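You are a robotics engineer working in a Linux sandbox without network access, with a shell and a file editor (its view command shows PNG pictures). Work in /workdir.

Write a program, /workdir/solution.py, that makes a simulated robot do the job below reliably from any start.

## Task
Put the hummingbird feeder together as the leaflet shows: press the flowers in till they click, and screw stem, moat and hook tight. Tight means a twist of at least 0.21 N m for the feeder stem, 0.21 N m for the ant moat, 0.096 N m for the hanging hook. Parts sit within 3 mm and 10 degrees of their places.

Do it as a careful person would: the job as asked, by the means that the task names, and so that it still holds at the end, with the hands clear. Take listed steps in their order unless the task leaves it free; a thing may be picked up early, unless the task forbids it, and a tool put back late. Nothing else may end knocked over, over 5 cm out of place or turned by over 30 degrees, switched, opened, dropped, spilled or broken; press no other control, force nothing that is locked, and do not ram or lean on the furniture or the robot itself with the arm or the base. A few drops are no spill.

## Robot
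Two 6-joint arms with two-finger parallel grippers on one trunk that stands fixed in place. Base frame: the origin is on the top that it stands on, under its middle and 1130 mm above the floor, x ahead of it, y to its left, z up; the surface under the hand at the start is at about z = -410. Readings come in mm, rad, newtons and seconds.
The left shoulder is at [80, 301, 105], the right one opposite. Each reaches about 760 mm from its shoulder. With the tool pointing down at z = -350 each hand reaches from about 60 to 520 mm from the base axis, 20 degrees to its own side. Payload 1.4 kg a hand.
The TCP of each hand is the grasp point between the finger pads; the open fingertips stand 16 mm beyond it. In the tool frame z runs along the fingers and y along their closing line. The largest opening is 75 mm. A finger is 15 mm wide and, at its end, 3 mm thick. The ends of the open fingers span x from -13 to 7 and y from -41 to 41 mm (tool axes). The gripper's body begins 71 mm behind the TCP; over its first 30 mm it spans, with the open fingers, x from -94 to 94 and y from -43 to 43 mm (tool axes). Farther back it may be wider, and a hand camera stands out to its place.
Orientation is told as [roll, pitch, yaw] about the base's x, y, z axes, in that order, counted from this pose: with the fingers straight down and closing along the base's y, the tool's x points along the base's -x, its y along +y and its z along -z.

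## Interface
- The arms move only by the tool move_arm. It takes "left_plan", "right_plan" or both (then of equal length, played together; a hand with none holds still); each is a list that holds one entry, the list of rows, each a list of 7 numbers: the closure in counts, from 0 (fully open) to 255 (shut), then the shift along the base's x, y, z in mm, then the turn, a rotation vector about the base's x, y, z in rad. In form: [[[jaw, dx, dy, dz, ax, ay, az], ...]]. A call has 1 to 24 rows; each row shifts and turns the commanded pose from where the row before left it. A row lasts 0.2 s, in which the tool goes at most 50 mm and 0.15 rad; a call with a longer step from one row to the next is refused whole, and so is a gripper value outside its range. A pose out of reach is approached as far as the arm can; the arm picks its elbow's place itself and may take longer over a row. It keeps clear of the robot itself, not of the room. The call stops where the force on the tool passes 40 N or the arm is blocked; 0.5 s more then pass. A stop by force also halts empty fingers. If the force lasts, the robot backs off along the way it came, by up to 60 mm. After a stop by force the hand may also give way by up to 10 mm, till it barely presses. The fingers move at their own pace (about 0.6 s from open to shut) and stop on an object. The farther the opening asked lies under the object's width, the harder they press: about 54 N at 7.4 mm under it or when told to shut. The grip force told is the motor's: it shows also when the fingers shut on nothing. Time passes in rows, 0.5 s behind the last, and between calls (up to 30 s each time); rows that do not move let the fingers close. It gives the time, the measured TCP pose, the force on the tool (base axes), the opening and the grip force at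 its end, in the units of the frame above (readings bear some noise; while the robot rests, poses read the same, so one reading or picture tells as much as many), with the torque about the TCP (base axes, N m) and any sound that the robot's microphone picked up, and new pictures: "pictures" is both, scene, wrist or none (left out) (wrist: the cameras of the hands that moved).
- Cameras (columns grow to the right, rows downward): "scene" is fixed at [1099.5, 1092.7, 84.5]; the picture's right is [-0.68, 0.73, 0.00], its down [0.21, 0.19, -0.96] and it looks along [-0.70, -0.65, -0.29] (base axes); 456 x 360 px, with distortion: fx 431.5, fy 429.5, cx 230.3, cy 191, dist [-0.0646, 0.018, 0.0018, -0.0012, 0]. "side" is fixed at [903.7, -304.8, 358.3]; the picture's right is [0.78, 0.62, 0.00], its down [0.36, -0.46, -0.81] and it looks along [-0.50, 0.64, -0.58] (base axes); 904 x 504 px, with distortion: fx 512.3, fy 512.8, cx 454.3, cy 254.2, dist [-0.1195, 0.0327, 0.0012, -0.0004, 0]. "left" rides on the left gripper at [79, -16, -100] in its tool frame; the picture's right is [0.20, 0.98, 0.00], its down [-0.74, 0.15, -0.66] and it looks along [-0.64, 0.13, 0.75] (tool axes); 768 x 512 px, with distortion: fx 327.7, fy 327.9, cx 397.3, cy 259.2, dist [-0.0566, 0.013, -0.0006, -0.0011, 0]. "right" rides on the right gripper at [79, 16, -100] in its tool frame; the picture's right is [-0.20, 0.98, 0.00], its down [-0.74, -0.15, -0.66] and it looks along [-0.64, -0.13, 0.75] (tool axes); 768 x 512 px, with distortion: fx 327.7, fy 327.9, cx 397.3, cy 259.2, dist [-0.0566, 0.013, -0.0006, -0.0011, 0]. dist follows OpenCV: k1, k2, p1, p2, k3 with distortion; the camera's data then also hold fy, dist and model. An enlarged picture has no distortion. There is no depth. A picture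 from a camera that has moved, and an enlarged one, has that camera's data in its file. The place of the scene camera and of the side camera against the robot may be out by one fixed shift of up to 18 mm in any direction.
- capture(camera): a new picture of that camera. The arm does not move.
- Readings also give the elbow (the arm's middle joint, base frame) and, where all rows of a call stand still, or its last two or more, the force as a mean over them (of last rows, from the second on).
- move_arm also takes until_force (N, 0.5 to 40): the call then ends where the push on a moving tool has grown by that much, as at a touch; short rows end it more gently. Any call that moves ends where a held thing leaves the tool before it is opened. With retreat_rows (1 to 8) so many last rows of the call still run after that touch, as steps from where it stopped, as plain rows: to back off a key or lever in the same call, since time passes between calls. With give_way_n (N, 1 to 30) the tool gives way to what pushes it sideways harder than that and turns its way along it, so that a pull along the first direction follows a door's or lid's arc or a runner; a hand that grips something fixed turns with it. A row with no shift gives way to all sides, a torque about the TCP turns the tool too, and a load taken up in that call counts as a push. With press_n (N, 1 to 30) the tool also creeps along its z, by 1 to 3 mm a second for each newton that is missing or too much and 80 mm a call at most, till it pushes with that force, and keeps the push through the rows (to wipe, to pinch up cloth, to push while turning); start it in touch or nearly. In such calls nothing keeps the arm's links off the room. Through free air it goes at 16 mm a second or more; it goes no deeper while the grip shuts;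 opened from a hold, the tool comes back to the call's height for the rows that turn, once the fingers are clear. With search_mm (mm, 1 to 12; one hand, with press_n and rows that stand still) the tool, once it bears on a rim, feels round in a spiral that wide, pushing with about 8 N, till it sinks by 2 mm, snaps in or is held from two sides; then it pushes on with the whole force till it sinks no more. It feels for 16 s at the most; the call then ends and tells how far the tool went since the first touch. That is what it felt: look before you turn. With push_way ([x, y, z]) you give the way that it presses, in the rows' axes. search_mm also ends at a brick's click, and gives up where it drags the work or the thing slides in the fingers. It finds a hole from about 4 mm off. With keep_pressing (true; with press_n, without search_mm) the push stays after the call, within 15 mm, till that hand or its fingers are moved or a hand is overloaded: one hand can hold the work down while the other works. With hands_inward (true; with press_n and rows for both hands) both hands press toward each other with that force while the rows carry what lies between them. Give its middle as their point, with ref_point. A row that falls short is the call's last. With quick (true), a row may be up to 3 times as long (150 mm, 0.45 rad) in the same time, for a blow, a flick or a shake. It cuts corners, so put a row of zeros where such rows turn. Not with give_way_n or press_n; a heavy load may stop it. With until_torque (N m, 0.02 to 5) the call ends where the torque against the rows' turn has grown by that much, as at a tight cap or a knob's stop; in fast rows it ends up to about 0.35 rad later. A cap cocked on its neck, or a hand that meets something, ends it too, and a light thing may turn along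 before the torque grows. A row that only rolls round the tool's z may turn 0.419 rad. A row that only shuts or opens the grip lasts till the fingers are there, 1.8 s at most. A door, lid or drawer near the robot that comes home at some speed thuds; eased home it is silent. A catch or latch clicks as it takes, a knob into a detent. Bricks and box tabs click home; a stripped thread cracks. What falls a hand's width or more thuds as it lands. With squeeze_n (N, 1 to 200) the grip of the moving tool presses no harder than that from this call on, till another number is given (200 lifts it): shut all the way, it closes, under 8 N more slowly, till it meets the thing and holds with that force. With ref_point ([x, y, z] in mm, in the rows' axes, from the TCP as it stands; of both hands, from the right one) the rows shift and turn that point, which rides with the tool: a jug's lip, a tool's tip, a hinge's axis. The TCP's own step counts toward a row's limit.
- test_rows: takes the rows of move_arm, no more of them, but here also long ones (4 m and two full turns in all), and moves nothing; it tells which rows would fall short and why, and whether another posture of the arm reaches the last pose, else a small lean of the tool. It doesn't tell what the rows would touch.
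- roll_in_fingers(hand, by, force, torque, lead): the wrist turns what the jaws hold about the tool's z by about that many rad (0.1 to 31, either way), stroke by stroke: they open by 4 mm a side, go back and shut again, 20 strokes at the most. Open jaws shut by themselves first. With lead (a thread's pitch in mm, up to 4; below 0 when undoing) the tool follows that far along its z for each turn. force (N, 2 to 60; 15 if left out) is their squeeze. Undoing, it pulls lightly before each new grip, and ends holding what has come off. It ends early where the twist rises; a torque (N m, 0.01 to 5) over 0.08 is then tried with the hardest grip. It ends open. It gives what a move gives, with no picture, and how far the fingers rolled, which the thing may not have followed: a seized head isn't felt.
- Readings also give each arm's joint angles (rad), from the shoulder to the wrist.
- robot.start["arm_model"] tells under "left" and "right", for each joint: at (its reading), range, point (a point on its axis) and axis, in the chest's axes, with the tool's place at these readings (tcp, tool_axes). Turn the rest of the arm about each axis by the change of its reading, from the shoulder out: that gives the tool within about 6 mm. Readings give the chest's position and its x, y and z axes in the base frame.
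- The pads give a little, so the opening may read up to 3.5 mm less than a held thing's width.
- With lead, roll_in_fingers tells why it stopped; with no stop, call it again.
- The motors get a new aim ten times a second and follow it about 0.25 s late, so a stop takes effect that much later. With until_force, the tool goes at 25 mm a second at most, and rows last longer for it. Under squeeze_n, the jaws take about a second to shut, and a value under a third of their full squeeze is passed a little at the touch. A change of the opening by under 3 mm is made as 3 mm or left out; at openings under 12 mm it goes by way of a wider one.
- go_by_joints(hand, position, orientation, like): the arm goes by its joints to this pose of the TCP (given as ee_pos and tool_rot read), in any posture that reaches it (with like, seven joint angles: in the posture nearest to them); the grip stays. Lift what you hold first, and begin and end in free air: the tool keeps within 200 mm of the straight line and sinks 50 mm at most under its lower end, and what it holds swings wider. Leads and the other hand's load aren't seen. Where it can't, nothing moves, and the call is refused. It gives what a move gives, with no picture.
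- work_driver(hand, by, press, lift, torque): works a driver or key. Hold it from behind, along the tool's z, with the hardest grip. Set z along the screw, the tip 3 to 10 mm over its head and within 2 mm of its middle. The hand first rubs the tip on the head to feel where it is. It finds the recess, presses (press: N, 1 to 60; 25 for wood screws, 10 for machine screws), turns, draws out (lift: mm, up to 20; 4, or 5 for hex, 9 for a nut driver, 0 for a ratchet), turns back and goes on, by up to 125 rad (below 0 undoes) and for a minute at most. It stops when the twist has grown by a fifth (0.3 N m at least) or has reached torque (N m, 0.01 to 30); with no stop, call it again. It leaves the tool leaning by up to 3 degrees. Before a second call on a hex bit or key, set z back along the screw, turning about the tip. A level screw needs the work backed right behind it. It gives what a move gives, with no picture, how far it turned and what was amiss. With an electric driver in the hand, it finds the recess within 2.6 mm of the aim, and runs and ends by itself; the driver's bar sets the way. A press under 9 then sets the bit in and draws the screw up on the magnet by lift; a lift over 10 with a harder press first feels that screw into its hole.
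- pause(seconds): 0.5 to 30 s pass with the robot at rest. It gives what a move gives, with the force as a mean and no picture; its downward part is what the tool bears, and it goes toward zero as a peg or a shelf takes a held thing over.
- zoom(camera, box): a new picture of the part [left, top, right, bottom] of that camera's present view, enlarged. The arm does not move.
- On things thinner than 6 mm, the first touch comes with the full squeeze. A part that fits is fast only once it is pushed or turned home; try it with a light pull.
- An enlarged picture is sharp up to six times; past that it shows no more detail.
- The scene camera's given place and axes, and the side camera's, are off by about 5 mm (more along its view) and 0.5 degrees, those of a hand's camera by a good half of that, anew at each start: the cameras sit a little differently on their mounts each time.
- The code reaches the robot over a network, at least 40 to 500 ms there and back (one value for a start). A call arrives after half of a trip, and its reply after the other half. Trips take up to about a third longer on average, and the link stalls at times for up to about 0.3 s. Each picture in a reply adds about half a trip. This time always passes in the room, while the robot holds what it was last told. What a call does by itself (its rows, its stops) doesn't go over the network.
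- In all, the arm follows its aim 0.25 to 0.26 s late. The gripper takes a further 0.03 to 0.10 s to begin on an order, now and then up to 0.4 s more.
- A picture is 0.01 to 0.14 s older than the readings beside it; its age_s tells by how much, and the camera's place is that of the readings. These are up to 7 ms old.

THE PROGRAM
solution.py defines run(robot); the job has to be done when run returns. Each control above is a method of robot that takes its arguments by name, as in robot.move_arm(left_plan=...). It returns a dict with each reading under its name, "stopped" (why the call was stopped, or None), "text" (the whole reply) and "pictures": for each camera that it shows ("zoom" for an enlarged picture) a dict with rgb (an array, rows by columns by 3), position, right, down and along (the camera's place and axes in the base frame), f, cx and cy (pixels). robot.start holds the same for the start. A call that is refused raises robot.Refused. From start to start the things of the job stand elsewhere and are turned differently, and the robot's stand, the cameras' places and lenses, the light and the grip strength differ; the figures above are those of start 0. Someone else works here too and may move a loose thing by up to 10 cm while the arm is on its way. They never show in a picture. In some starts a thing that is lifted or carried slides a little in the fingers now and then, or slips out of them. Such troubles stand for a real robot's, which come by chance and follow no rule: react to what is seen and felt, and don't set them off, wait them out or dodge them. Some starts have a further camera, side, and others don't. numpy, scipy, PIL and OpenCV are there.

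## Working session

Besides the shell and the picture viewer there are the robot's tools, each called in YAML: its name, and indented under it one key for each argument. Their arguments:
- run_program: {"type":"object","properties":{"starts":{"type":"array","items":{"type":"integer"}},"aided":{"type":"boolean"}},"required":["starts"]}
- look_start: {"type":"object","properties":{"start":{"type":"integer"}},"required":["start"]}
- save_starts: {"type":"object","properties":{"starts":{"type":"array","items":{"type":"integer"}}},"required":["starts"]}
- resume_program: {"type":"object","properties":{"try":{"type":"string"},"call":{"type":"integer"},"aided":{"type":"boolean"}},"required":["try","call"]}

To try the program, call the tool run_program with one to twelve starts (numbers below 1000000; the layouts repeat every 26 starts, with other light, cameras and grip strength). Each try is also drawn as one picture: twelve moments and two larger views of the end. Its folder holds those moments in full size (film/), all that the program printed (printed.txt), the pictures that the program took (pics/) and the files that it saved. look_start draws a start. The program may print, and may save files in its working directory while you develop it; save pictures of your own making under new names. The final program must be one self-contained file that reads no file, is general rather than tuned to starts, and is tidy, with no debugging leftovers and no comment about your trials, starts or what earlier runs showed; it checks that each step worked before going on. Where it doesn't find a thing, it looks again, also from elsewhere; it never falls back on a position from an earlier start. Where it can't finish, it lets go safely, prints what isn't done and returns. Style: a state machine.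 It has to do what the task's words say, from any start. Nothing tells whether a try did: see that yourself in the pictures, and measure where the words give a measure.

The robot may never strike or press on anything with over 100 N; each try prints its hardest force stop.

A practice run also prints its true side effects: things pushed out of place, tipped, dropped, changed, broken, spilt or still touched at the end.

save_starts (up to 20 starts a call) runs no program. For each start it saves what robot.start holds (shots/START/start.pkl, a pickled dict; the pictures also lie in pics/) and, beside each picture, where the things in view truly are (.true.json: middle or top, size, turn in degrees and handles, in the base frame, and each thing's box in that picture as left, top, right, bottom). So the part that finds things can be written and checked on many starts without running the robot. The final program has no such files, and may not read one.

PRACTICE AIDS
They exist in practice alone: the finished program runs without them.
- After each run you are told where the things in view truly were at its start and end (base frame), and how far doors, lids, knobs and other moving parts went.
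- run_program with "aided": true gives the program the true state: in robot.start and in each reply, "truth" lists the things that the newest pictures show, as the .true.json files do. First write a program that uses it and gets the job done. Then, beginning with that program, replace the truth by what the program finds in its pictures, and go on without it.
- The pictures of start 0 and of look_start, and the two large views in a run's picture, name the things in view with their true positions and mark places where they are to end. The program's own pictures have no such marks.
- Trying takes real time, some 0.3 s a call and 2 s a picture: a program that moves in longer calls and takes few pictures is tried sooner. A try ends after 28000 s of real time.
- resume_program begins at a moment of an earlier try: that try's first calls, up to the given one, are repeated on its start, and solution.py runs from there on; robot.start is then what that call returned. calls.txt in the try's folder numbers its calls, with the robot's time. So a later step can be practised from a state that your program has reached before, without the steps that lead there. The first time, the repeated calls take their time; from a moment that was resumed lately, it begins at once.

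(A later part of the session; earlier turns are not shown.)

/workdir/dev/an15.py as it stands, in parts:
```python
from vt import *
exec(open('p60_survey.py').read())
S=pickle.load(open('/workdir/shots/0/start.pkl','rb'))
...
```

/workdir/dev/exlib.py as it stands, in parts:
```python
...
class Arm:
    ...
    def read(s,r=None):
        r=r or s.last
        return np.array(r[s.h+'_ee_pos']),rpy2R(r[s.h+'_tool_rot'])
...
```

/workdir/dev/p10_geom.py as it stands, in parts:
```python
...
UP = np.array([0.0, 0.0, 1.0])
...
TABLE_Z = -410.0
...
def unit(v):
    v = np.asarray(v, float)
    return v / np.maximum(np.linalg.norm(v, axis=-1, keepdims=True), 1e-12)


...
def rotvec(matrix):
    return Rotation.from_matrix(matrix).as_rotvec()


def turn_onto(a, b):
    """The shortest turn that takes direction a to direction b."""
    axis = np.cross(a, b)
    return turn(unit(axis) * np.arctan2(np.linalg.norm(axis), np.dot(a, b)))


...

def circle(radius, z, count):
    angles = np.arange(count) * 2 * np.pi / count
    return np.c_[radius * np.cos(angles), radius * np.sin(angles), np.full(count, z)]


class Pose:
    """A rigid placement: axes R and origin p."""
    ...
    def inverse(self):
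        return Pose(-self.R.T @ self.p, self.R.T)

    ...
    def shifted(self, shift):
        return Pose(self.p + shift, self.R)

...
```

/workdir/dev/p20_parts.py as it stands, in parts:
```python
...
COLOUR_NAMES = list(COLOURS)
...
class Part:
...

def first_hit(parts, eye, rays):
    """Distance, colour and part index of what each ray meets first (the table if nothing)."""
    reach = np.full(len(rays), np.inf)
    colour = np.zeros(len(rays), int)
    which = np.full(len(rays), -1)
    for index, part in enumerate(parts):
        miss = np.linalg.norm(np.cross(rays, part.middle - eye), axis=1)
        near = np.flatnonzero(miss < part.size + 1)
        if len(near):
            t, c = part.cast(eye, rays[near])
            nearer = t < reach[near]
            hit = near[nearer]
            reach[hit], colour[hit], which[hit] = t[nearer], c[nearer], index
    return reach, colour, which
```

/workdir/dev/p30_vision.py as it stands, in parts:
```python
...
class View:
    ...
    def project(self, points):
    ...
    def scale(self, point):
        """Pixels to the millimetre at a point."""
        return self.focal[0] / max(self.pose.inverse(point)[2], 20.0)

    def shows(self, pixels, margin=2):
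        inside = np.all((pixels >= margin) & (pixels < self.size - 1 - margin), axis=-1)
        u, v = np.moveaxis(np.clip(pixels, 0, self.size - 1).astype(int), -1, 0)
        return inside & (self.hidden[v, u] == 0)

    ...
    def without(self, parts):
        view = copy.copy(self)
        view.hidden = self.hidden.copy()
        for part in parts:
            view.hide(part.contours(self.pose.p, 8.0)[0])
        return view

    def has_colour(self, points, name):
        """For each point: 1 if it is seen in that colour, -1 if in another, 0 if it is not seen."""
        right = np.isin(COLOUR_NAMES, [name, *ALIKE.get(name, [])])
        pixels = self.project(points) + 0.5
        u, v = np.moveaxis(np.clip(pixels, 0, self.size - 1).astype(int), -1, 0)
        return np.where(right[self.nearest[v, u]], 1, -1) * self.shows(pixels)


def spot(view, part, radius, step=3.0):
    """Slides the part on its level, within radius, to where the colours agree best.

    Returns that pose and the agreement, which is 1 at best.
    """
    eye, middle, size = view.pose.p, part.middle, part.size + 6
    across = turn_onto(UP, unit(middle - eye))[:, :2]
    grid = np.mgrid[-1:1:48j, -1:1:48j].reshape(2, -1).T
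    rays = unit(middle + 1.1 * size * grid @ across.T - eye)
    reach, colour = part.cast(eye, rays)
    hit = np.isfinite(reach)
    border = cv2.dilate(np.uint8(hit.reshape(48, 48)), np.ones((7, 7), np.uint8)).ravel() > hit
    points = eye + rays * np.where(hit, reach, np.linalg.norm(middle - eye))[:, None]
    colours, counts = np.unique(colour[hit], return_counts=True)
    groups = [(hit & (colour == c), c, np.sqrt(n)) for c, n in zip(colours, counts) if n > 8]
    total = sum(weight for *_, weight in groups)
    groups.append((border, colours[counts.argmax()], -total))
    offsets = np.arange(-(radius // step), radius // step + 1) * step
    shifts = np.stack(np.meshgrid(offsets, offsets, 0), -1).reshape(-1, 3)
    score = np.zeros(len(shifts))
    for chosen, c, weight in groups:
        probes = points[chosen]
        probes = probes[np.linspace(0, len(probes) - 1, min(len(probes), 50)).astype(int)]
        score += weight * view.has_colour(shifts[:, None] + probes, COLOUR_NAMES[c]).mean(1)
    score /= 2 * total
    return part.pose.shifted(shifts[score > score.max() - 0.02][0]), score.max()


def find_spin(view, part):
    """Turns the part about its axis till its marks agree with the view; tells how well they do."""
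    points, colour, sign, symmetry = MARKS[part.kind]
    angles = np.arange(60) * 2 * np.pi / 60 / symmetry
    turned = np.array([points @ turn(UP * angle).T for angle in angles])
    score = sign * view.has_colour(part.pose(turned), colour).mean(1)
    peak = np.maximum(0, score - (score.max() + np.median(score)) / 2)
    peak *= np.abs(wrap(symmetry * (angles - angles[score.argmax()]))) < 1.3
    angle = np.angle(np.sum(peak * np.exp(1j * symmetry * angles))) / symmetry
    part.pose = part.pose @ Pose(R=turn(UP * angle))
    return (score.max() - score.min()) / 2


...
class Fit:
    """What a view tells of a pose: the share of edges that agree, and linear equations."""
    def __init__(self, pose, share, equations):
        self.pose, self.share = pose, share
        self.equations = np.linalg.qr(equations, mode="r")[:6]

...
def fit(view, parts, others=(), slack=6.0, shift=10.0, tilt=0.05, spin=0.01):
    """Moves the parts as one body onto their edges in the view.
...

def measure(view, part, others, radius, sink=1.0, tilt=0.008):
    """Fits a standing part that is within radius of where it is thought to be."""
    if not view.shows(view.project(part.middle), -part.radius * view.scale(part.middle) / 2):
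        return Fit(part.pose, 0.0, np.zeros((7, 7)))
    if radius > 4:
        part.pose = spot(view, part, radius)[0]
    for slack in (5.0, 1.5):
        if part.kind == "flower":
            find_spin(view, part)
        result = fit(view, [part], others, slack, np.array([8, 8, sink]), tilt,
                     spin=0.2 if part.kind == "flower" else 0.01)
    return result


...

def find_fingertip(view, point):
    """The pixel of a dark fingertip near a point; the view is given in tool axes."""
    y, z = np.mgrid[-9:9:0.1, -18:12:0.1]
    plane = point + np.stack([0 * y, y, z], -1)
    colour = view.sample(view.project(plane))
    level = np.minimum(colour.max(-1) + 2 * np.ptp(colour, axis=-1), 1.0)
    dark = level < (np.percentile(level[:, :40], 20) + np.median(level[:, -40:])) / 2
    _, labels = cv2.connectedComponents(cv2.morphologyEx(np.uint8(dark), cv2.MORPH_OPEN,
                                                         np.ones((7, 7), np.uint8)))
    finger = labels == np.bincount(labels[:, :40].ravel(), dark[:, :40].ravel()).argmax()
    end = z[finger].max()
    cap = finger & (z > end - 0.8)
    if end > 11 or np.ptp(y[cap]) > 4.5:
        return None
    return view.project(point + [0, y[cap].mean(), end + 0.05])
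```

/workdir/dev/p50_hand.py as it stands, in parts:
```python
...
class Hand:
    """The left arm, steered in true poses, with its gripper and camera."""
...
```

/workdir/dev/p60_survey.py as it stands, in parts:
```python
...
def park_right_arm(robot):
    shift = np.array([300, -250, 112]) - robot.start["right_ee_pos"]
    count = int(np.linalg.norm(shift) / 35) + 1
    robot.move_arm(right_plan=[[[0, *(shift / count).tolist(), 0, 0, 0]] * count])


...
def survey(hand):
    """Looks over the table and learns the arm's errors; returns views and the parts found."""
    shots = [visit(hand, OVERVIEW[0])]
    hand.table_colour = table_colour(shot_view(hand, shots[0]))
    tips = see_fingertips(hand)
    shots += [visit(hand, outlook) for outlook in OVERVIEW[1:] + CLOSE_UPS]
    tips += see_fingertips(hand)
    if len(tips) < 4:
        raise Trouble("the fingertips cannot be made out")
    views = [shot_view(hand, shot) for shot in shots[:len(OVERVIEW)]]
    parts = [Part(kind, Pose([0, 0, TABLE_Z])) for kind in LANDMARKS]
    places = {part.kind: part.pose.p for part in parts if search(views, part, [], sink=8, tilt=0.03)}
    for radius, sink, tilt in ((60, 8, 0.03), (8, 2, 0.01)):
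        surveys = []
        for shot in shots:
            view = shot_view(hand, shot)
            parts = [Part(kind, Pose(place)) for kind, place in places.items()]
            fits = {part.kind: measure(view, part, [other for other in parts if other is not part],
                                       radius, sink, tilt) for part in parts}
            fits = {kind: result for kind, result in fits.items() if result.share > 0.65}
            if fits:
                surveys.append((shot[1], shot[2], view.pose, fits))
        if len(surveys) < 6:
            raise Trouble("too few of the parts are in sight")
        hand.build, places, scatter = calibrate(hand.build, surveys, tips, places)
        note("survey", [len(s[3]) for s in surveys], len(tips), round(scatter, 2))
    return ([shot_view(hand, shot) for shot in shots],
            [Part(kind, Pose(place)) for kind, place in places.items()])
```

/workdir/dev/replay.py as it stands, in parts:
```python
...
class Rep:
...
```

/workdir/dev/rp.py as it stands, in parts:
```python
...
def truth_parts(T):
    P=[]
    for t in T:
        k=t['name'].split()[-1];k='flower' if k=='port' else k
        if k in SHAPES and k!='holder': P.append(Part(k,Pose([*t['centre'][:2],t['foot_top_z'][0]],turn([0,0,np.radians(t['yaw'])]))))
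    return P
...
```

```bash
cd /workdir/dev; cat replay.py rp.py tl.py an17.py an18.py; ls ../runs ../pics | head -80; cat ../runs/009_start*/notes.txt | head -90
```

```text
"""python replay.py RUN : runs ../solution.py against the recorded replies"""
from tl import *
import sys
def fat(r):
    r=dict(r)
    if r.get('pictures'): r['pictures']={k:dict(v,rgb=cv2.imdecode(np.frombuffer(v['rgb'],np.uint8),1)[:,:,::-1].copy()) for k,v in r['pictures'].items()}
    return r
class End(BaseException): pass
class Rep:
    replay=1
    class Refused(Exception): pass
    def __init__(s,n,stop=None):
        st,s.calls=pickle.load(open(rundir(n)+'/calls.pkl','rb'));s.start=fat(st);s.i=0;s.stop=stop
    def __getattr__(s,name):
        def call(**k):
            if s.i>=len(s.calls) or s.i==s.stop: raise End('end')
            n,kk,r=s.calls[s.i];s.i+=1
            if n!=name or kk.get('pictures')!=k.get('pictures'): raise End(f'diverged at {s.i}: {n} vs {name}')
            return fat(r)
        return call
if __name__=='__main__':
    G={};exec(open(sys.argv[2] if len(sys.argv)>2 else '/workdir/solution.py').read(),G);G['ECHO']=True
    try: G['run'](Rep(sys.argv[1]))
    except End as e: print(e)
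from replay import *
def program(echo=True):
    G={};exec(''.join(open(f).read() for f in sorted(glob.glob('/workdir/dev/p[0-9][0-9]_*.py'))+['/workdir/dev/d00_dev.py']),G);G['ECHO']=echo;return G
globals().update({k:v for k,v in program().items() if not k.startswith('__')})
def truth_parts(T):
    P=[]
    for t in T:
        k=t['name'].split()[-1];k='flower' if k=='port' else k
        if k in SHAPES and k!='holder': P.append(Part(k,Pose([*t['centre'][:2],t['foot_top_z'][0]],turn([0,0,np.radians(t['yaw'])]))))
    return P
def draw(view,rgb,parts,others=(),sc=1,reach=4):
    im=cv2.resize(rgb,None,fx=sc,fy=sc,interpolation=cv2.INTER_CUBIC)
    for p in parts:
        e=Edges(view,[p],[q for q in [*parts,*others] if q is not p],1.5)
        if len(e.points)<2: continue
        e.search(reach);m=e.misfit(e.points)
        for uv,f,d in zip(view.project(e.points),e.found,m):
            cv2.circle(im,tuple(((uv+0.5)*sc*16-8).astype(int)),14,(0,255,0) if f and abs(d)<1.5 else (0,0,255),-1,cv2.LINE_AA,4)
    return im
import pickle,cv2,numpy as np,glob
def rundir(n): return sorted(glob.glob(f"/workdir/runs/{n:03d}_*" if isinstance(n,int) else "/workdir/runs/%03d_start%s"%(int(n.split("_")[0]),n.split("_")[1])))[0]
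def load(n):
    L=pickle.load(open(rundir(n)+'/log.pkl','rb'))
    for t,r in L:
        for v in r.get('pictures',{}).values():
            if isinstance(v['rgb'],bytes): v['rgb']=cv2.imdecode(np.frombuffer(v['rgb'],np.uint8),1)[:,:,::-1].copy()
    return L
def pic(r): return list(r['pictures'].values())[0]
def sheet(ims,name,cols=3,w=None,labels=None):
    w=w or ims[0].shape[1];h=int(round(w*ims[0].shape[0]/ims[0].shape[1]))
    out=[]
    for i,im in enumerate(ims):
        s=min(w/im.shape[1],h/im.shape[0]);im=cv2.resize(np.ascontiguousarray(im[:,:,::-1]),None,fx=s,fy=s,interpolation=cv2.INTER_AREA if s<1 else cv2.INTER_CUBIC)[:h,:w]
        o=np.zeros((h,w,3),np.uint8);o[:im.shape[0],:im.shape[1]]=im
        if labels: cv2.putText(o,str(labels[i]),(4,16),0,0.5,(0,0,0),3);cv2.putText(o,str(labels[i]),(4,16),0,0.5,(0,255,255),1)
        out.append(o)
    while len(out)%cols: out.append(out[0]*0)
    cv2.imwrite('/workdir/pics/'+name+'.png',np.vstack([np.hstack(out[i:i+cols]) for i in range(0,len(out),cols)]))
from rp import *
import collections
RES=collections.defaultdict(list)
for run in sys.argv[1:]:
    r=Rep(run);park_right_arm(r);H=Hand(r);views,parts=survey(H);T=truth_parts(r.start['truth'])
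    print(H.build.errors[0],np.degrees(H.build.errors[1:9]),H.build.errors[9:13]*1000,H.build.errors[13:16],np.degrees(H.build.errors[16:]))
    A=np.array([p.pose.p[:2] for p in parts]);B=np.array([[t for t in T if t.kind==p.kind][0].pose.p[:2] for p in parts])
    a=(A-A.mean(0))@[1,1j];b=(B-B.mean(0))@[1,1j];g=np.vdot(b,a)/np.vdot(b,b);print('scale',abs(g).round(4),'rot',np.degrees(np.angle(g)).round(2),'res',np.abs(a-g*b))
    for v in views:
        for p in parts:
            q=Part(p.kind,p.pose);O=[x for x in parts if x is not p];f=measure(v,q,O,0,5,0.02)
            if f.share>0.7:
                RES[p.kind,'pose'].append([*(q.pose.p-p.pose.p),v.scale(p.pose.p)])
                e=Edges(v,[p],O,1.0);e.search(4);loc=p.pose.inverse(e.points);rr=np.hypot(loc[:,0],loc[:,1])
                inward=np.sign(np.sum(e.change*(TONES[0]-TONES[int(p.shape[0,6])]),1))
                m=-e.misfit(e.points)*inward
                for k,d in zip(zip(rr.round(1)[e.found],loc[:,2].round(1)[e.found]),m[e.found]): RES[p.kind,k].append((d,v.scale(p.pose.p)))
for kind in LANDMARKS:
    P=np.array(RES[kind,'pose']);print(kind,len(P),'mean',P.mean(0),'sd',P.std(0))
    print('    ',' '.join(f"({k[1][0]},{k[1][1]}):{np.median(np.array(x)[:,0]):+.2f}" for k,x in sorted(((k,x) for k,x in RES.items() if k[0]==kind and k[1]!='pose'),key=lambda t:t[0][1]) if len(x)>150))
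from rp import *
import json,time
SEAT={'ring':17,'guard':10,'cover':28,'flower':26,'stem':52,'shade':103,'moat':137,'hook':166}
t0=time.time()
for s in range(26):
    S=pickle.load(open(f'/workdir/shots/{s}/start.pkl','rb'))
    class Rb: start=S
    H=Hand(Rb);T={}
    for f in glob.glob(f'/workdir/shots/{s}/pics/*.true.json'):
        for t in json.load(open(f))['things']: T[t['name'],tuple(t['centre'])]=t
    P=truth_parts(T.values());fixed=[Part('holder',Pose(p.pose.p-UP*5)) for p in P if p.kind=='flower'];dish=[p for p in P if p.kind=='dish'][0];out=[];nf=0
    for kind in SEAT:
        for p in [p for p in P if p.kind==kind]:
            O=[q for q in P+fixed if q is not p and not(kind=='flower' and q.kind=='holder')]
            g=best_posture(H,Room(H,O,GRIPS[kind].opening),grasp_choices(H,p))
            place=dish.pose.shifted(UP*SEAT[kind]+(circle(40,0,6)[nf] if kind=='flower' else 0));nf+=kind=='flower'
            if g is None: out.append(kind[:2]+':NONE');p.pose=place;continue
            seat=g.inverse@p.pose;q=best_posture(H,Room(H,[o for o in O if not(kind=='flower' and o.kind=='cover')],GRIPS[kind].width+8),place_choices(H,seat,place))
            out.append(f"{kind[:2]}:{np.degrees(wrap(heading_of(g)-H.bearing(g.p))):.0f}/{np.degrees(np.arcsin(-g.R[2,0])):.0f}>"+('NONE' if q is None else f"{np.degrees(wrap(heading_of(q)-H.bearing(q.p))):.0f}"))
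            p.pose=place
    print(s,*out)
print(time.time()-t0)
../pics:
d1.png
f1.png
f2.png
g_scene.png
g_wz.png
l1.png
leaf.png
s1.png
s2.png
u1.png

../runs:
001_start0
004_start0
005_start0
006_start0
006_start31
007_start0
007_start29
007_start58
007_start87
008_start0
008_start29
009_start0
009_start29
[40] survey [7, 5, 4, 1, 1, 4, 5, 4, 3, 2, 3, 4, 4] 12 1.65
[40] survey [7, 5, 4, 1, 1, 4, 5, 4, 3, 2, 3, 4, 4] 12 1.09
[40] errors 3.43 [-0.42 -1.35 -0.    1.43 -0.59 -0.42  0.1  -1.94] [ 0.22  0.71 16.16  2.6 ] [ 1.07 -0.88  2.97] [-0.24 -0.06  0.35]
[40] dish [ 344.46  365.38 -410.  ]
[40] ring [ 259.18  115.08 -410.  ]
[40] guard [ 498.79  173.13 -410.  ]
[40] cover [ 309.39  528.43 -410.  ]
[40] shade [ 368.74  717.96 -410.  ]
[40] moat [ 460.02   13.   -410.  ]
[40] stem [ 472.25  303.09 -410.  ]
[44] settle [-0.   1.1  0.2  0.4] [-0.3  0.6 -0.2  0.3] [-1.1  0.8 -0.4  0.1] [-2.8  0.9 -0.2  0.4]
[48] settle [0.4 0.3 0.1 0.1] [ 0.2 -0.1  0.3  0. ] [-0.1  0.2 -0.1  0.1] [-1.4 -0.1  0.   0.2]
[52] settle [-1.1  1.  -0.1  0.1] [-1.1  1.  -0.6  0.4] [ 0.1 -0.   0.   0.3] [ 0.   0.5 -0.3  0.2]
[56] settle [-2.6  1.1  0.5  0.5] [-2.4  0.7  0.2  0.4] [-0.6  0.2  0.2  0.1] [-0.9  0.4 -0.1  0.3]
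[60] settle [0.9 0.8 0.6 0. ] [-0.6  0.7 -0.5  0. ] [-1.9  0.9 -0.1  0.4] [ 0.1  0.6 -0.2  0.1]
[64] settle [ 1.5 -1.2  0.4  0.1] [ 1.1 -1.  -0.1  0.1] [ 0.8 -0.   0.   0.1] [-0.8  0.4 -0.3  0.2]
[68] settle [-1.   1.1 -1.6  0.6] [-0.7  1.3  0.1  0.3] [-1.   1.3  0.1  0.2] [-0.1  0.8 -0.1  0.3]
[72] settle [ 0.1 -0.6 -0.2  0.3] [-1.8  0.5  0.1  0.3] [-1.6 -0.   0.1  0.2] [-1.3 -0.   0.1  0.1]
[78] press 0 0 2 tip [-2.12  0.86  2.31] F [-0.2  0.3  1.5] T [-0.02, -0.02, 0.01] lag [  2.32  16.28 -14.44  11.93   6.24  -7.17] tau [-0.08 -0.32  0.07  0.14  0.04 -0.01] None
[79] press 0 0 0 tip [-1.91  0.83  2.11] F [-2.   0.4  3.7] T [-0.04, -0.02, 0.04] lag [  2.82  20.92 -14.54   3.39   6.37  -6.68] tau [ 0.01 -0.07  0.86  0.7  -0.01 -0.  ] None
[80] press 0 0 -2 tip [-1.74  0.77  2.  ] F [-2.3  0.5  4.7] T [-0.03, -0.07, 0.02] lag [  2.77  26.38 -16.39  -3.22   6.46  -6.72] tau [ 0.   -0.21  0.97  0.83 -0.01 -0.  ] None
[81] press 0 0 -4 tip [-1.7   0.81  1.97] F [-1.8  0.5  6. ] T [-0.07, -0.05, 0.04] lag [  3.79  29.7  -11.61 -19.31   6.69  -5.7 ] tau [-0.03 -0.85  0.68  0.79  0.01 -0.01] None
[82] press 0 0 -7 tip [-1.66  0.96  1.86] F [-1.9  0.7  8. ] T [-0.02, -0.07, 0.05] lag [  3.36  37.16 -12.79 -32.62   5.88  -5.12] tau [-0.09 -1.38  0.67  0.94  0.04 -0.02] None
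[83] press 0 0 -10 tip [-1.73  1.02  1.74] F [-1.9  0.9 11.7] T [-0.03, -0.07, 0.05] lag [  2.62  44.68 -14.39 -45.57   5.17  -6.85] tau [-0.15 -2.48  0.54  1.17  0.08 -0.03] None
[84] press 0 0 -15 tip [-1.83  0.98  1.61] F [-2.1  0.1 14.2] T [-0.03, -0.1, 0.01] lag [  2.93  55.75 -12.84 -72.19   5.6   -6.52] tau [ 0.11 -3.22  0.44  1.36 -0.08  0.01] None
[85] press 0 0 -20 tip [-1.91  0.92  1.37] F [-1.9  0.3 17.7] T [0.0, -0.14, 0.01] lag [  2.92  66.29 -11.33 -98.23   6.05  -6.5 ] tau [ 0.04 -4.35  0.22  1.59 -0.04 -0.  ] None
[86] press 0 0 -26 tip [-2.27  1.03  1.34] F [-2.   1.3 20.3] T [-0.03, -0.14, 0.03] lag [   2.38   81.3   -15.46 -124.14    5.57   -7.  ] tau [-0.27 -4.97  0.27  1.9   0.13 -0.04] None
[87] press 0 0 -32 tip [-2.4  1.   1.2] F [-2.   0.7 24.4] T [-0.1, -0.14, 0.05] lag [   2.65   94.7   -16.51 -152.48    6.06   -6.68] tau [-0.08 -6.26  0.03  2.24  0.02 -0.02] None
[93] press 0 0.30 2 tip [-0.45 -0.38  2.1 ] F [-1.2  0.4  2.5] T [-0.03, 0.0, 0.01] lag [-1.54 13.53 -6.16  0.2  -1.23 -2.65] tau [-0.04 -0.11  0.54  0.26  0.02 -0.01] None
[94] press 0 0.30 0 tip [-0.55 -0.38  1.9 ] F [-2.2 -0.3  7.2] T [0.02, -0.01, 0.01] lag [ -1.88  20.48 -11.74  -3.16  -1.27  -3.  ] tau [ 0.25 -1.12  0.78  0.35 -0.16  0.04] None
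[95] press 0 0.30 -2 tip [-0.62 -0.39  1.81] F [-2.4  0.4 13.5] T [0.0, 0.06, 0.03] lag [ -1.74  27.93 -14.33 -13.02  -1.09  -2.9 ] tau [ 0.04 -2.86  0.69  0.29 -0.05  0.01] None
[96] press 0 0.30 -4 tip [-0.69 -0.4   1.71] F [-3.6  0.5 15.7] T [0.06, 0.04, 0.01] lag [ -1.66  35.34 -17.31 -22.44  -0.93  -2.87] tau [ 0.09 -2.91  1.22  0.56 -0.09  0.02] None
[97] press 0 0.30 -7 tip [-0.59 -0.45  1.41] F [-4.2  2.1 20.3] T [0.02, 0.05, 0.02] lag [ -1.42  45.72 -20.85 -36.29  -0.68  -2.69] tau [-0.37 -3.83  1.5   0.73  0.16 -0.05] None
[98] press 0 0.30 -10 tip [-0.71 -0.47  1.22] F [-4.9  0.5 22. ] T [0.04, 0.06, -0.02] lag [ -1.6   56.49 -23.68 -53.21  -0.74  -3.89] tau [ 0.19 -4.17  1.61  0.83 -0.16  0.03] None
[99] press 0 0.30 -15 tip [-0.81 -0.45  0.93] F [-6.3  0.7 27.1] T [0.04, 0.08, 0.02] lag [ -0.67  74.28 -29.96 -77.73   0.11  -2.13] tau [ 0.22 -4.98  2.13  1.19 -0.19  0.04] None
[100] press 0 0.30 -20 tip [-1.09 -0.5   0.64] F [-6.8  1.2 33.5] T [0.05, 0.13, 0.02] lag [  -1.09   91.73  -34.19 -106.94    0.2    -3.61] tau [ 0.1  -6.61  2.19  1.38 -0.14  0.03] None
[106] press 1.20 0 2 tip [-3.15 -0.09  2.08] F [-0.6  0.1  0.7] T [0.03, -0.01, -0.02] lag [ -1.    14.13 -12.67   5.42   0.75  -6.73] tau [ 0.01  0.1   0.28  0.17 -0.02 -0.03] None
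[107] press 1.20 0 0 tip [-3.07 -0.01  1.98] F [-1.   0.4  4.2] T [0.05, -0.02, 0.02] lag [ -1.25  20.41 -15.81  -0.85   0.31  -5.96] tau [-0.06 -0.73  0.37  0.37 -0.11 -0.05] None
[108] press 1.20 0 -2 tip [-3.07 -0.06  1.87] F [-1.6  0.7  5.8] T [0.03, -0.05, 0.02] lag [ -1.4   24.61 -11.   -18.82   0.38  -7.02] tau [-0.11 -0.88  0.62  0.58 -0.13 -0.08] None
[109] press 1.20 0 -4 tip [-3.11 -0.12  1.77] F [-1.8  0.8  8. ] T [0.06, -0.05, 0.01] lag [ -1.54  30.66 -13.99 -25.45   0.82  -6.1 ] tau [-0.13 -1.43  0.64  0.7  -0.2  -0.1 ] None
[110] press 1.20 0 -7 tip [-3.21 -0.23  1.67] F [-1.4  1.5 10.2] T [0.05, -0.06, 0.03] lag [  0.04  39.82 -19.57 -33.92   3.95  -5.35] tau [-0.38 -2.27  0.39  0.69 -0.16 -0.1 ] None
[111] press 1.20 0 -10 tip [-3.45 -0.32  1.15] F [-2.3  0.6 13.2] T [0.11, -0.06, 0.04] lag [  2.35  45.14 -16.1  -53.01   8.79  -2.64] tau [-0.03 -2.74  0.7   1.02 -0.46 -0.12] None
[112] press 1.20 0 -15 tip [-3.54 -0.53  1.04] F [-2.9  2.4 16.7] T [0.14, -0.1, 0.04] lag [  2.48  58.2  -15.95 -80.55  10.45  -0.  ] tau [-0.56 -3.39  0.94  1.38 -0.29 -0.2 ] None
[113] press 1.20 0 -20 tip [-3.74 -1.08  0.93] F [-2.7  1.3 19.5] T [0.13, -0.1, 0.03] lag [   2.94   70.35  -15.04 -108.43   14.98    5.27] tau [-0.22 -4.38  0.69  1.49 -0.61 -0.18] None
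[114] press 1.20 0 -26 tip [-3.87 -1.2   0.72] F [-3.2  3.1 24.9] T [0.21, -0.11, 0.09] lag [   3.34   84.79  -14.19 -141.63   17.01    6.66] tau [-0.75 -5.65  0.81  1.98 -0.52 -0.28] None
[115] press 1.20 0 -32 tip [-4.02 -1.27  0.51] F [-3.4  3.5 28.9] T [0.24, -0.1, 0.11] lag [   7.99   98.28  -14.48 -171.95   25.9    11.01] tau [-0.86 -6.72  0.77  2.33 -0.66 -0.32] None
[40] survey [7, 5, 2, 1, 1, 2, 5, 3, 3, 4, 3, 4, 5] 12 1.83
[40] survey [7, 5, 2, 1, 1, 2, 6, 3, 3, 4, 3, 4, 5] 12 1.19
[40] errors 3.49 [-0.66 -1.26  0.    1.31 -0.79 -0.39  1.39 -1.12] [ 0.42  0.8  17.98  1.88] [ 0.02  1.09 -0.51] [-0.45  0.07  0.11]
[40] dish [ 313.53  324.47 -410.  ]
[40] ring [ 292.21   45.71 -410.  ]
[40] guard [ 500.16  121.8  -410.  ]
[40] cover [ 291.94  536.9  -410.  ]
[40] shade [ 363.52  735.86 -410.  ]
[40] moat [ 517.05    5.01 -410.  ]
[40] stem [ 432.88  265.96 -410.  ]
[44] settle [-0.1 -0.3 -0.8  0.4] [-2.2  0.1  0.2  0.6] [-1.2  0.3 -0.1  0.2] [ 0.7  0.1 -0.2  0.3]
[48] settle [-0.2  0.3 -1.   0.2] [-0.5  0.1  0.1  0. ] [ 0.3 -0.4 -0.3  0.2] [-0.4  0.1  0.1  0.2]
[52] settle [-2.2  0.6 -0.5  0.5] [-1.2  0.   0.2  0.3] [ 1.6 -0.1  0.4  0.1] [ 1.   0.3 -0.6  0.3]
[56] settle [-3.8  1.  -1.2  0.8] [ 1.4 -0.1 -0.7  0.5] [-0.7  0.6 -0.   0.3] [-1.4  0.6 -0.3  0.3]
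[60] settle [0.4 0.7 0.1 0.4] [-3.1  1.3 -0.8  0.6] [ 0.5  0.3 -0.8  0.6] [-1.3  0.6 -0.5  0.3]
[64] settle [-0.6 -0.1  0.5  0.2] [-0.8 -0.2  0.   0.2] [ 0.1 -0.2 -0.1  0.2] [ 0.5 -0.6  0.2  0.2]
[68] settle [-0.8  0.4 -1.4  0.2] [-1.3  0.7 -1.2  0.2] [-2.5  0.6 -1.5  0.2] [-1.5  0.7 -0.1  0.3]
[72] settle [-1.6  0.1 -0.3  0.2] [-0.6 -0.  -0.8  0.2] [-0.4 -0.1 -0.4  0.2] [-0.3 -0.2 -0.4  0.1]
[78] press 0 0 2 tip [-2.13  0.25  2.65] F [-1.5 -0.4  3.8] T [0.01, -0.02, -0.01] lag [-2.7  14.77 -7.05 -6.89  0.25 -8.87] tau [ 0.29 -0.52  0.44  0.52 -0.18  0.04] None
[79] press 0 0 0 tip [-2.02  0.19  2.53] F [-1.7  0.1  4.9] T [0.01, -0.05, -0.03] lag [ -2.73  17.71  -2.27 -21.61   0.38  -8.89] tau [ 0.16 -0.68  0.56  0.67 -0.11  0.02] None
[80] press 0 0 -2 tip [-2.03  0.19  2.42] F [-2.7 -0.1  5.6] T [0.0, -0.04, 0.02] lag [ -2.72  24.79  -9.43 -22.53   0.4   -8.88] tau [ 0.33 -0.44  0.95  0.93 -0.2   0.05] None
[81] press 0 0 -4 tip [-2.01  0.21  2.41] F [-1.4  0.1  6.8] T [-0.02, -0.09, 0.04] lag [ -2.76  28.75  -6.99 -34.93   0.51  -8.91] tau [ 0.12 -1.42  0.32  0.71 -0.1   0.02] None
[82] press 0 0 -7 tip [-2.1   0.24  2.29] F [-1.  -0.3  9.8] T [-0.02, -0.11, 0.04] lag [ -2.7   36.1   -8.53 -47.74   0.64  -8.85] tau [ 0.2  -2.61 -0.07  0.76 -0.16  0.04] None
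[83] press 0 0 -10 tip [-2.2   0.21  2.17] F [-1.7  1.  11. ] T [-0.01, -0.08, -0.03] lag [ -2.88  42.69  -8.15 -62.7    0.8   -9.03] tau [-0.12 -2.43  0.39  1.12  0.02 -0.01] None
[84] press 0 0 -15 tip [-2.3   0.23  2.03] F [-2.8  1.  14.9] T [0.0, -0.08, -0.03] lag [ -2.69  53.22  -6.38 -89.     1.04  -8.82] tau [-0.   -3.1   0.69  1.66 -0.07  0.01] None
[85] press 0 0 -20 tip [-2.34  0.19  2.2 ] F [-2.5  0.7 16.9] T [-0.01, -0.14, 0.01] lag [  -2.93   66.71  -10.85 -109.02    1.26   -9.05] tau [ 0.06 -3.92  0.4   1.73 -0.11  0.02] None
[86] press 0 0 -26 tip [-2.42  0.27  1.97] F [-2.5 -0.1 20.3] T [-0.03, -0.1, -0.06] lag [  -3.39   79.63  -10.72 -138.07    0.6    -9.48] tau [ 0.31 -5.1   0.09  1.96 -0.27  0.06] None
[87] press 0 0 -32 tip [-2.59  0.15  1.72] F [-1.9 -0.4 23.4] T [0.0, -0.15, 0.01] lag [  -2.92   90.81   -7.51 -169.46    1.87   -8.98] tau [ 0.34 -6.41 -0.4   2.1  -0.3   0.07] None
[93] press 0 0.30 2 tip [-0.37 -0.02  2.58] F [-1.5  0.9  5.3] T [0.01, 0.01, 0.02] lag [  0.32  15.35  -2.71 -15.08   1.22  -1.86] tau [-0.12 -0.78  0.61  0.31  0.04 -0.01] None
[94] press 0 0.30 0 tip [-0.5   0.05  2.38] F [-2.9  1.3  9.4] T [0.03, 0.05, 0.02] lag [  0.5   22.25  -8.53 -18.13   0.74  -3.62] tau [-0.08 -1.32  1.14  0.59  0.01 -0.  ] None
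[95] press 0 0.30 -2 tip [-0.54 -0.06  2.29] F [-2.9  0.4 10.9] T [0.03, 0.05, 0.01] lag [ -0.16  29.37  -7.47 -34.34   1.25  -2.37] tau [ 0.2  -1.94  0.92  0.5  -0.15  0.04] None
[96] press 0 0.30 -4 tip [-0.59 -0.06  2.19] F [-2.9  1.3 13. ] T [0.0, 0.04, 0.0] lag [ -0.41  36.56 -11.09 -41.89   1.25  -2.63] tau [-0.08 -2.45  0.97  0.54 -0.01 -0.  ] None
[97] press 0 0.30 -7 tip [-0.53 -0.24  2.19] F [-3.9  1.2 16.9] T [0.05, 0.04, 0.01] lag [  0.06  47.66 -14.34 -57.72   2.24  -3.18] tau [ 0.06 -3.2   1.24  0.73 -0.11  0.03] None
[98] press 0 0.30 -10 tip [-0.58 -0.11  2.  ] F [-6.2  2.  22.7] T [0.03, 0.08, 0.01] lag [ -0.37  58.1  -18.84 -70.69   1.51  -2.66] tau [ 0.07 -3.76  2.19  1.29 -0.13  0.03] None
[99] press 0 0.30 -15 tip [-0.71 -0.05  1.81] F [-6.5  1.3 26.6] T [0.06, 0.11, 0.02] lag [  0.1   75.99 -29.55 -86.85   1.53  -3.22] tau [ 0.32 -4.95  2.03  1.3  -0.29  0.07] None
[100] press 0 0.30 -20 tip [-0.76 -0.05  1.33] F [-6.   1.9 33.1] T [0.08, 0.11, 0.01] lag [   0.14   91.74  -28.95 -121.22    2.07   -2.27] tau [ 0.07 -7.12  1.56  1.28 -0.19  0.04] None
[106] press 1.20 0 2 tip [ 9.12 -1.05  3.13] F [ 0.4 -0.4  1.8] T [-0.01, -0.02, -0.01] lag [-1.61 17.44  2.15 30.62 -8.77  1.88] tau [ 0.09 -0.82 -0.34 -0.09 -0.13  0.03] None
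[107] press 1.20 0 0 tip [ 9.05 -1.08  3.03] F [-0.6 -0.4  2.8] T [0.01, 0.01, -0.04] lag [-1.94 24.94 -6.36 31.65 -8.78  1.55] tau [ 0.2  -0.64  0.09  0.17 -0.21 -0.01] None
[108] press 1.20 0 -2 tip [ 9.33 -1.45  2.81] F [0.1 1.1 5.7] T [0.01, -0.03, 0.0] lag [ 0.23 29.2  -5.57 22.5  -3.01  1.64] tau [-0.37 -1.77 -0.27  0.13 -0.05 -0.02] None
[109] press 1.20 0 -4 tip [ 9.54 -1.21  2.69] F [0.1 0.2 6.3] T [0.02, -0.02, -0.05] lag [ 3.04 34.34 -6.48 14.18  0.51  1.46] tau [-0.08 -2.05 -0.39  0.1  -0.24  0.  ] None
[110] press 1.20 0 -7 tip [ 9.57 -1.55  2.46] F [-0.4  0.5  8.1] T [0.03, 0.0, -0.04] lag [ 2.29 41.69 -5.57 -2.59  1.72  0.86] tau [-0.12 -2.35 -0.23  0.29 -0.28 -0.02] None
[111] press 1.20 0 -10 tip [ 9.36 -2.11  2.14] F [-0.8  1.1 10.6] T [0.06, -0.03, -0.04] lag [  1.97  48.12  -3.58 -20.43   4.72   0.74] tau [-0.27 -2.89 -0.12  0.5  -0.31 -0.06] None
[112] press 1.20 0 -15 tip [ 9.16 -2.34  1.91] F [-1.9  1.9 15.6] T [0.12, -0.12, -0.03] lag [  2.83  60.44  -2.83 -48.34   7.17   2.08] tau [-0.4  -3.85  0.2   0.99 -0.43 -0.12] None
[113] press 1.20 0 -20 tip [ 9.08 -2.42  1.69] F [-1.7  1.9 18.8] T [0.16, -0.14, 0.01] lag [  1.99  74.58  -7.91 -68.56   7.03   1.66] tau [-0.43 -4.98 -0.09  1.08 -0.56 -0.13] None
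```

View /workdir/start0/pics/000_side.png

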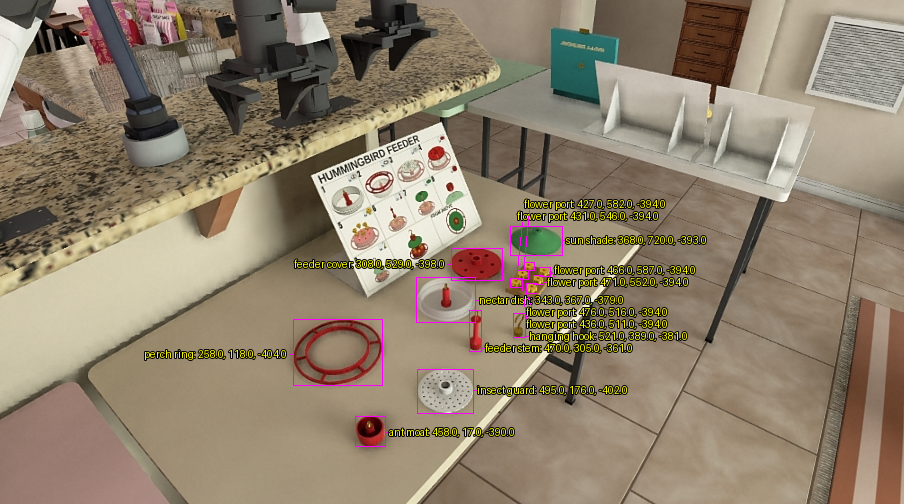

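View /workdir/start0/pics/000_left.png

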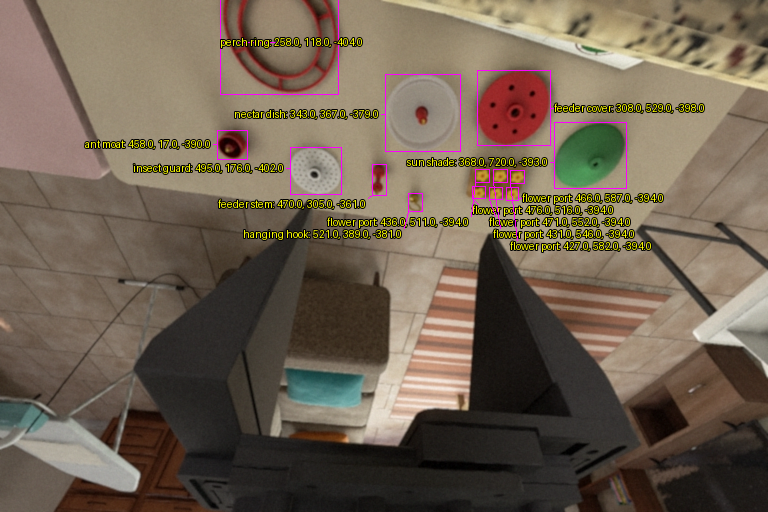

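```bash
cd /workdir/dev; mkdir -p old; mv an[3-9]*.py an1[0-6].py ex[1-4].py exlib.py kin0.py b7.pkl cal7.pkl p20_old.txt unroll.py old/; cp p*.py old/
python - <<'E'
import re
s=open('p30_vision.py').read()
a=s.index('def spot(');b=s.index('def find_spin')
s=s[:a]+'''def spot(view, parts, radius, step=3.0):
    """Finds the level shift, within radius, for which the colours of some parts agree best.

    Returns that shift and the agreement, which is 1 at best.
    """
    eye, (middle, size) = view.pose.p, extent(parts)
    across = turn_onto(UP, unit(middle - eye))[:, :2]
    grid = np.mgrid[-1:1:48j, -1:1:48j].reshape(2, -1).T
    rays = unit(middle + 1.1 * (size + 6) * grid @ across.T - eye)
    reach, colour, _ = first_hit(parts, eye, rays)
    hit = np.isfinite(reach)
    border = cv2.dilate(np.uint8(hit.reshape(48, 48)), np.ones((7, 7), np.uint8)).ravel() > hit
    points = eye + rays * np.where(hit, reach, np.linalg.norm(middle - eye))[:, None]
    colours, counts = np.unique(colour[hit], return_counts=True)
    groups = [(hit & (colour == c), c, np.sqrt(n)) for c, n in zip(colours, counts) if n > 8]
    total = sum(weight for *_, weight in groups)
    groups.append((border, colours[counts.argmax()], -total))
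    offsets = np.arange(-(radius // step), radius // step + 1) * step
    shifts = np.stack(np.meshgrid(offsets, offsets, 0), -1).reshape(-1, 3)
    score = np.zeros(len(shifts))
    for chosen, c, weight in groups:
        probes = points[chosen]
        if len(probes):
            probes = probes[np.linspace(0, len(probes) - 1, min(len(probes), 50)).astype(int)]
            score += weight * view.has_colour(shifts[:, None] + probes, COLOUR_NAMES[c]).mean(1)
    score /= 2 * total
    best = np.argmax(score - 0.03 * np.linalg.norm(shifts, axis=1) / radius)
    return shifts[best], score[best]


'''+s[b:]
a=s.index('def measure(');b=s.index('def find_fingertip')
s=s[:a]+'''def measure(view, parts, others, radius, sink=1.0, tilt=0.008):
    """Fits parts that stand together within radius of where they are thought to be.

    They are left where they were unless the fit is good.
    """
    before = [part.pose for part in parts]
    middle, size = extent(parts)
    if not view.shows(view.project(middle), -size * view.scale(middle) / 2):
        return Fit(before[0], 0.0, np.zeros((7, 7)))
    if radius > 4:
        shift = spot(view, parts, radius)[0]
        for part in parts:
            part.pose = part.pose.shifted(shift)
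    petalled = parts[0].kind == "flower"
    for slack in (5.0, 1.5):
        if petalled:
            find_spin(view, parts[0])
        result = fit(view, parts, others, slack, np.array([8, 8, sink]), tilt,
                     spin=0.2 if petalled else 0.01)
    if not result.good:
        for part, pose in zip(parts, before):
            part.pose = pose
    return result


def search(views, part, known, others=(), **leeway):
    """Seeks a part all over the table, apart from the known ones; tells whether it was found."""
    found = []
    for view in views:
        masked = view.without(known)
        for x, y in itertools.product(range(250, 620, 120), range(-100, 870, 120)):
            trial = Part(part.kind, Pose([x, y, part.pose.p[2]], part.pose.R))
            if view.pose.inverse(trial.middle)[2] > 60 and view.shows(view.project(trial.middle), -90):
                shift, score = spot(masked, [trial], 60, 4)
                found.append((score, trial.pose.shifted(shift), view))
    for score, pose, view in sorted(found, key=lambda entry: -entry[0])[:5]:
        trial = Part(part.kind, pose)
        if score > 0.35 and measure(view, [trial], [*known, *others], 0, **leeway).good:
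            part.pose = trial.pose
            return True
    return False


'''+s[b:]
s=s.replace('''        self.pose, self.share = pose, share
''','''        self.pose, self.share, self.good = pose, share, share > 0.55
''')
s=s.replace('''    def has_colour(self''','''    def has_colour(self''')
open('p30_vision.py','w').write(s)
s=open('p20_parts.py').read()
s=s.replace('''def first_hit(''','''def extent(parts):
    """The middle and the radius of a ball round some parts."""
    largest = max(parts, key=lambda part: part.size)
    return largest.middle, max(np.hypot(np.linalg.norm(part.middle - largest.middle), part.size)
                               for part in parts)


def first_hit(''')
open('p20_parts.py','w').write(s)
s=open('p60_survey.py').read()
s=s.replace('''measure(view, part, [other for other in parts if other is not part],
                                       radius, sink, tilt) for part in parts}''','''measure(view, [part], but(parts, part), radius, sink, tilt)
                    for part in parts}''')
open('p60_survey.py','w').write(s)
s=open('p10_geom.py').read()
s=s.replace('''def circle(''','''def but(things, *left_out):
    return [thing for thing in things if thing not in left_out]


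def circle(''')
open('p10_geom.py','w').write(s)
E
cat > an19.py <<'E'
from rp import *
import time
for run in sys.argv[1:]:
    r=Rep(run);park_right_arm(r);H=Hand(r);t=time.time();views,parts=survey(H);T=truth_parts(r.start['truth']);print('t',time.time()-t)
    t=time.time();fl=[]
    for i in range(7):
        p=Part('flower',Pose([0,0,TABLE_Z+5]))
        ok=search(views[:5],p,parts+fl)
        d=min(np.linalg.norm(q.pose.p-p.pose.p) for q in T if q.kind=='flower');print(ok,p.pose.p,d.round(1),round(time.time()-t,1))
        if ok: fl.append(p)
    p=Part('hook',Pose([0,0,TABLE_Z]));print(search(views,p,parts+fl),p.pose.p,[(q.pose.p,np.degrees(rotvec(q.pose.R))[2]) for q in T if q.kind=='hook'],time.time()-t)
    for v in views:
        q=Part('hook',p.pose);f=measure(v,[q],parts+fl,6)
        if f.good: print(round(f.share,2),round(v.scale(q.pose.p),1),round(find_spin(v,q),2),np.degrees(rotvec(q.pose.R))[2].round(),end=' | ')
E
python an19.py 9_0 9_29
```

```text
[0] survey [7, 5, 4, 1, 1, 4, 5, 4, 3, 2, 3, 4, 4] 12 1.12
[0] survey [7, 5, 4, 1, 1, 4, 5, 4, 3, 2, 3, 4, 4] 12 0.87
t 12.079029321670532
True [ 474.74  550.28 -407.2 ] 4.7 1.2
True [ 469.98  586.97 -405.44] 4.0 2.3
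True [ 429.62  582.63 -406.09] 2.9 3.5
True [ 477.76  514.4  -405.9 ] 2.5 4.7
True [ 433.81  544.99 -406.01] 3.2 5.9
True [ 438.47  509.29 -405.74] 3.1 7.2
False [   0.    0. -405.] 671.7 8.4
True [ 522.61  387.41 -409.69] [(array([ 521.,  389., -410.]), np.float64(82.00000000000001))] 10.497299909591675
0.99 0.7 0.33 -160.0 | 0.9 0.8 0.0 -0.0 | 0.92 0.9 0.33 152.0 | 0.86 1.0 0.29 148.0 | 0.89 0.9 0.0 -0.0 | 0.96 1.0 0.62 -106.0 | 0.88 0.8 0.29 76.0 | 0.91 0.9 0.25 46.0 | [0] survey [7, 5, 2, 1, 1, 2, 5, 3, 3, 4, 3, 4, 5] 12 1.36
[0] survey [7, 5, 2, 1, 1, 2, 6, 3, 3, 4, 3, 4, 6] 12 0.94
t 12.934842109680176
True [ 473.35  521.33 -406.31] 2.0 1.1
True [ 470.    557.19 -406.69] 2.3 2.2
True [ 478.21  485.91 -405.42] 2.3 3.3
True [ 429.81  553.01 -406.12] 1.9 4.5
True [ 433.24  517.23 -405.75] 1.6 5.7
True [ 438.19  481.25 -405.81] 1.5 7.0
False [   0.    0. -405.] 649.8 8.3
True [ 455.52  344.72 -409.54] [(array([ 454.,  343., -410.]), np.float64(84.99999999999999))] 10.454750537872314
0.96 0.7 0.46 -169.0 | 0.96 0.8 0.25 -136.0 | 0.99 1.0 0.33 130.0 | 0.98 1.0 0.29 120.0 | 0.92 1.1 0.04 78.0 | 0.84 1.1 0.62 -92.0 | 0.91 0.9 0.29 -90.0 | 0.95 1.0 0.04 84.0 | 0.96 1.1 0.4 -155.0 | 
```

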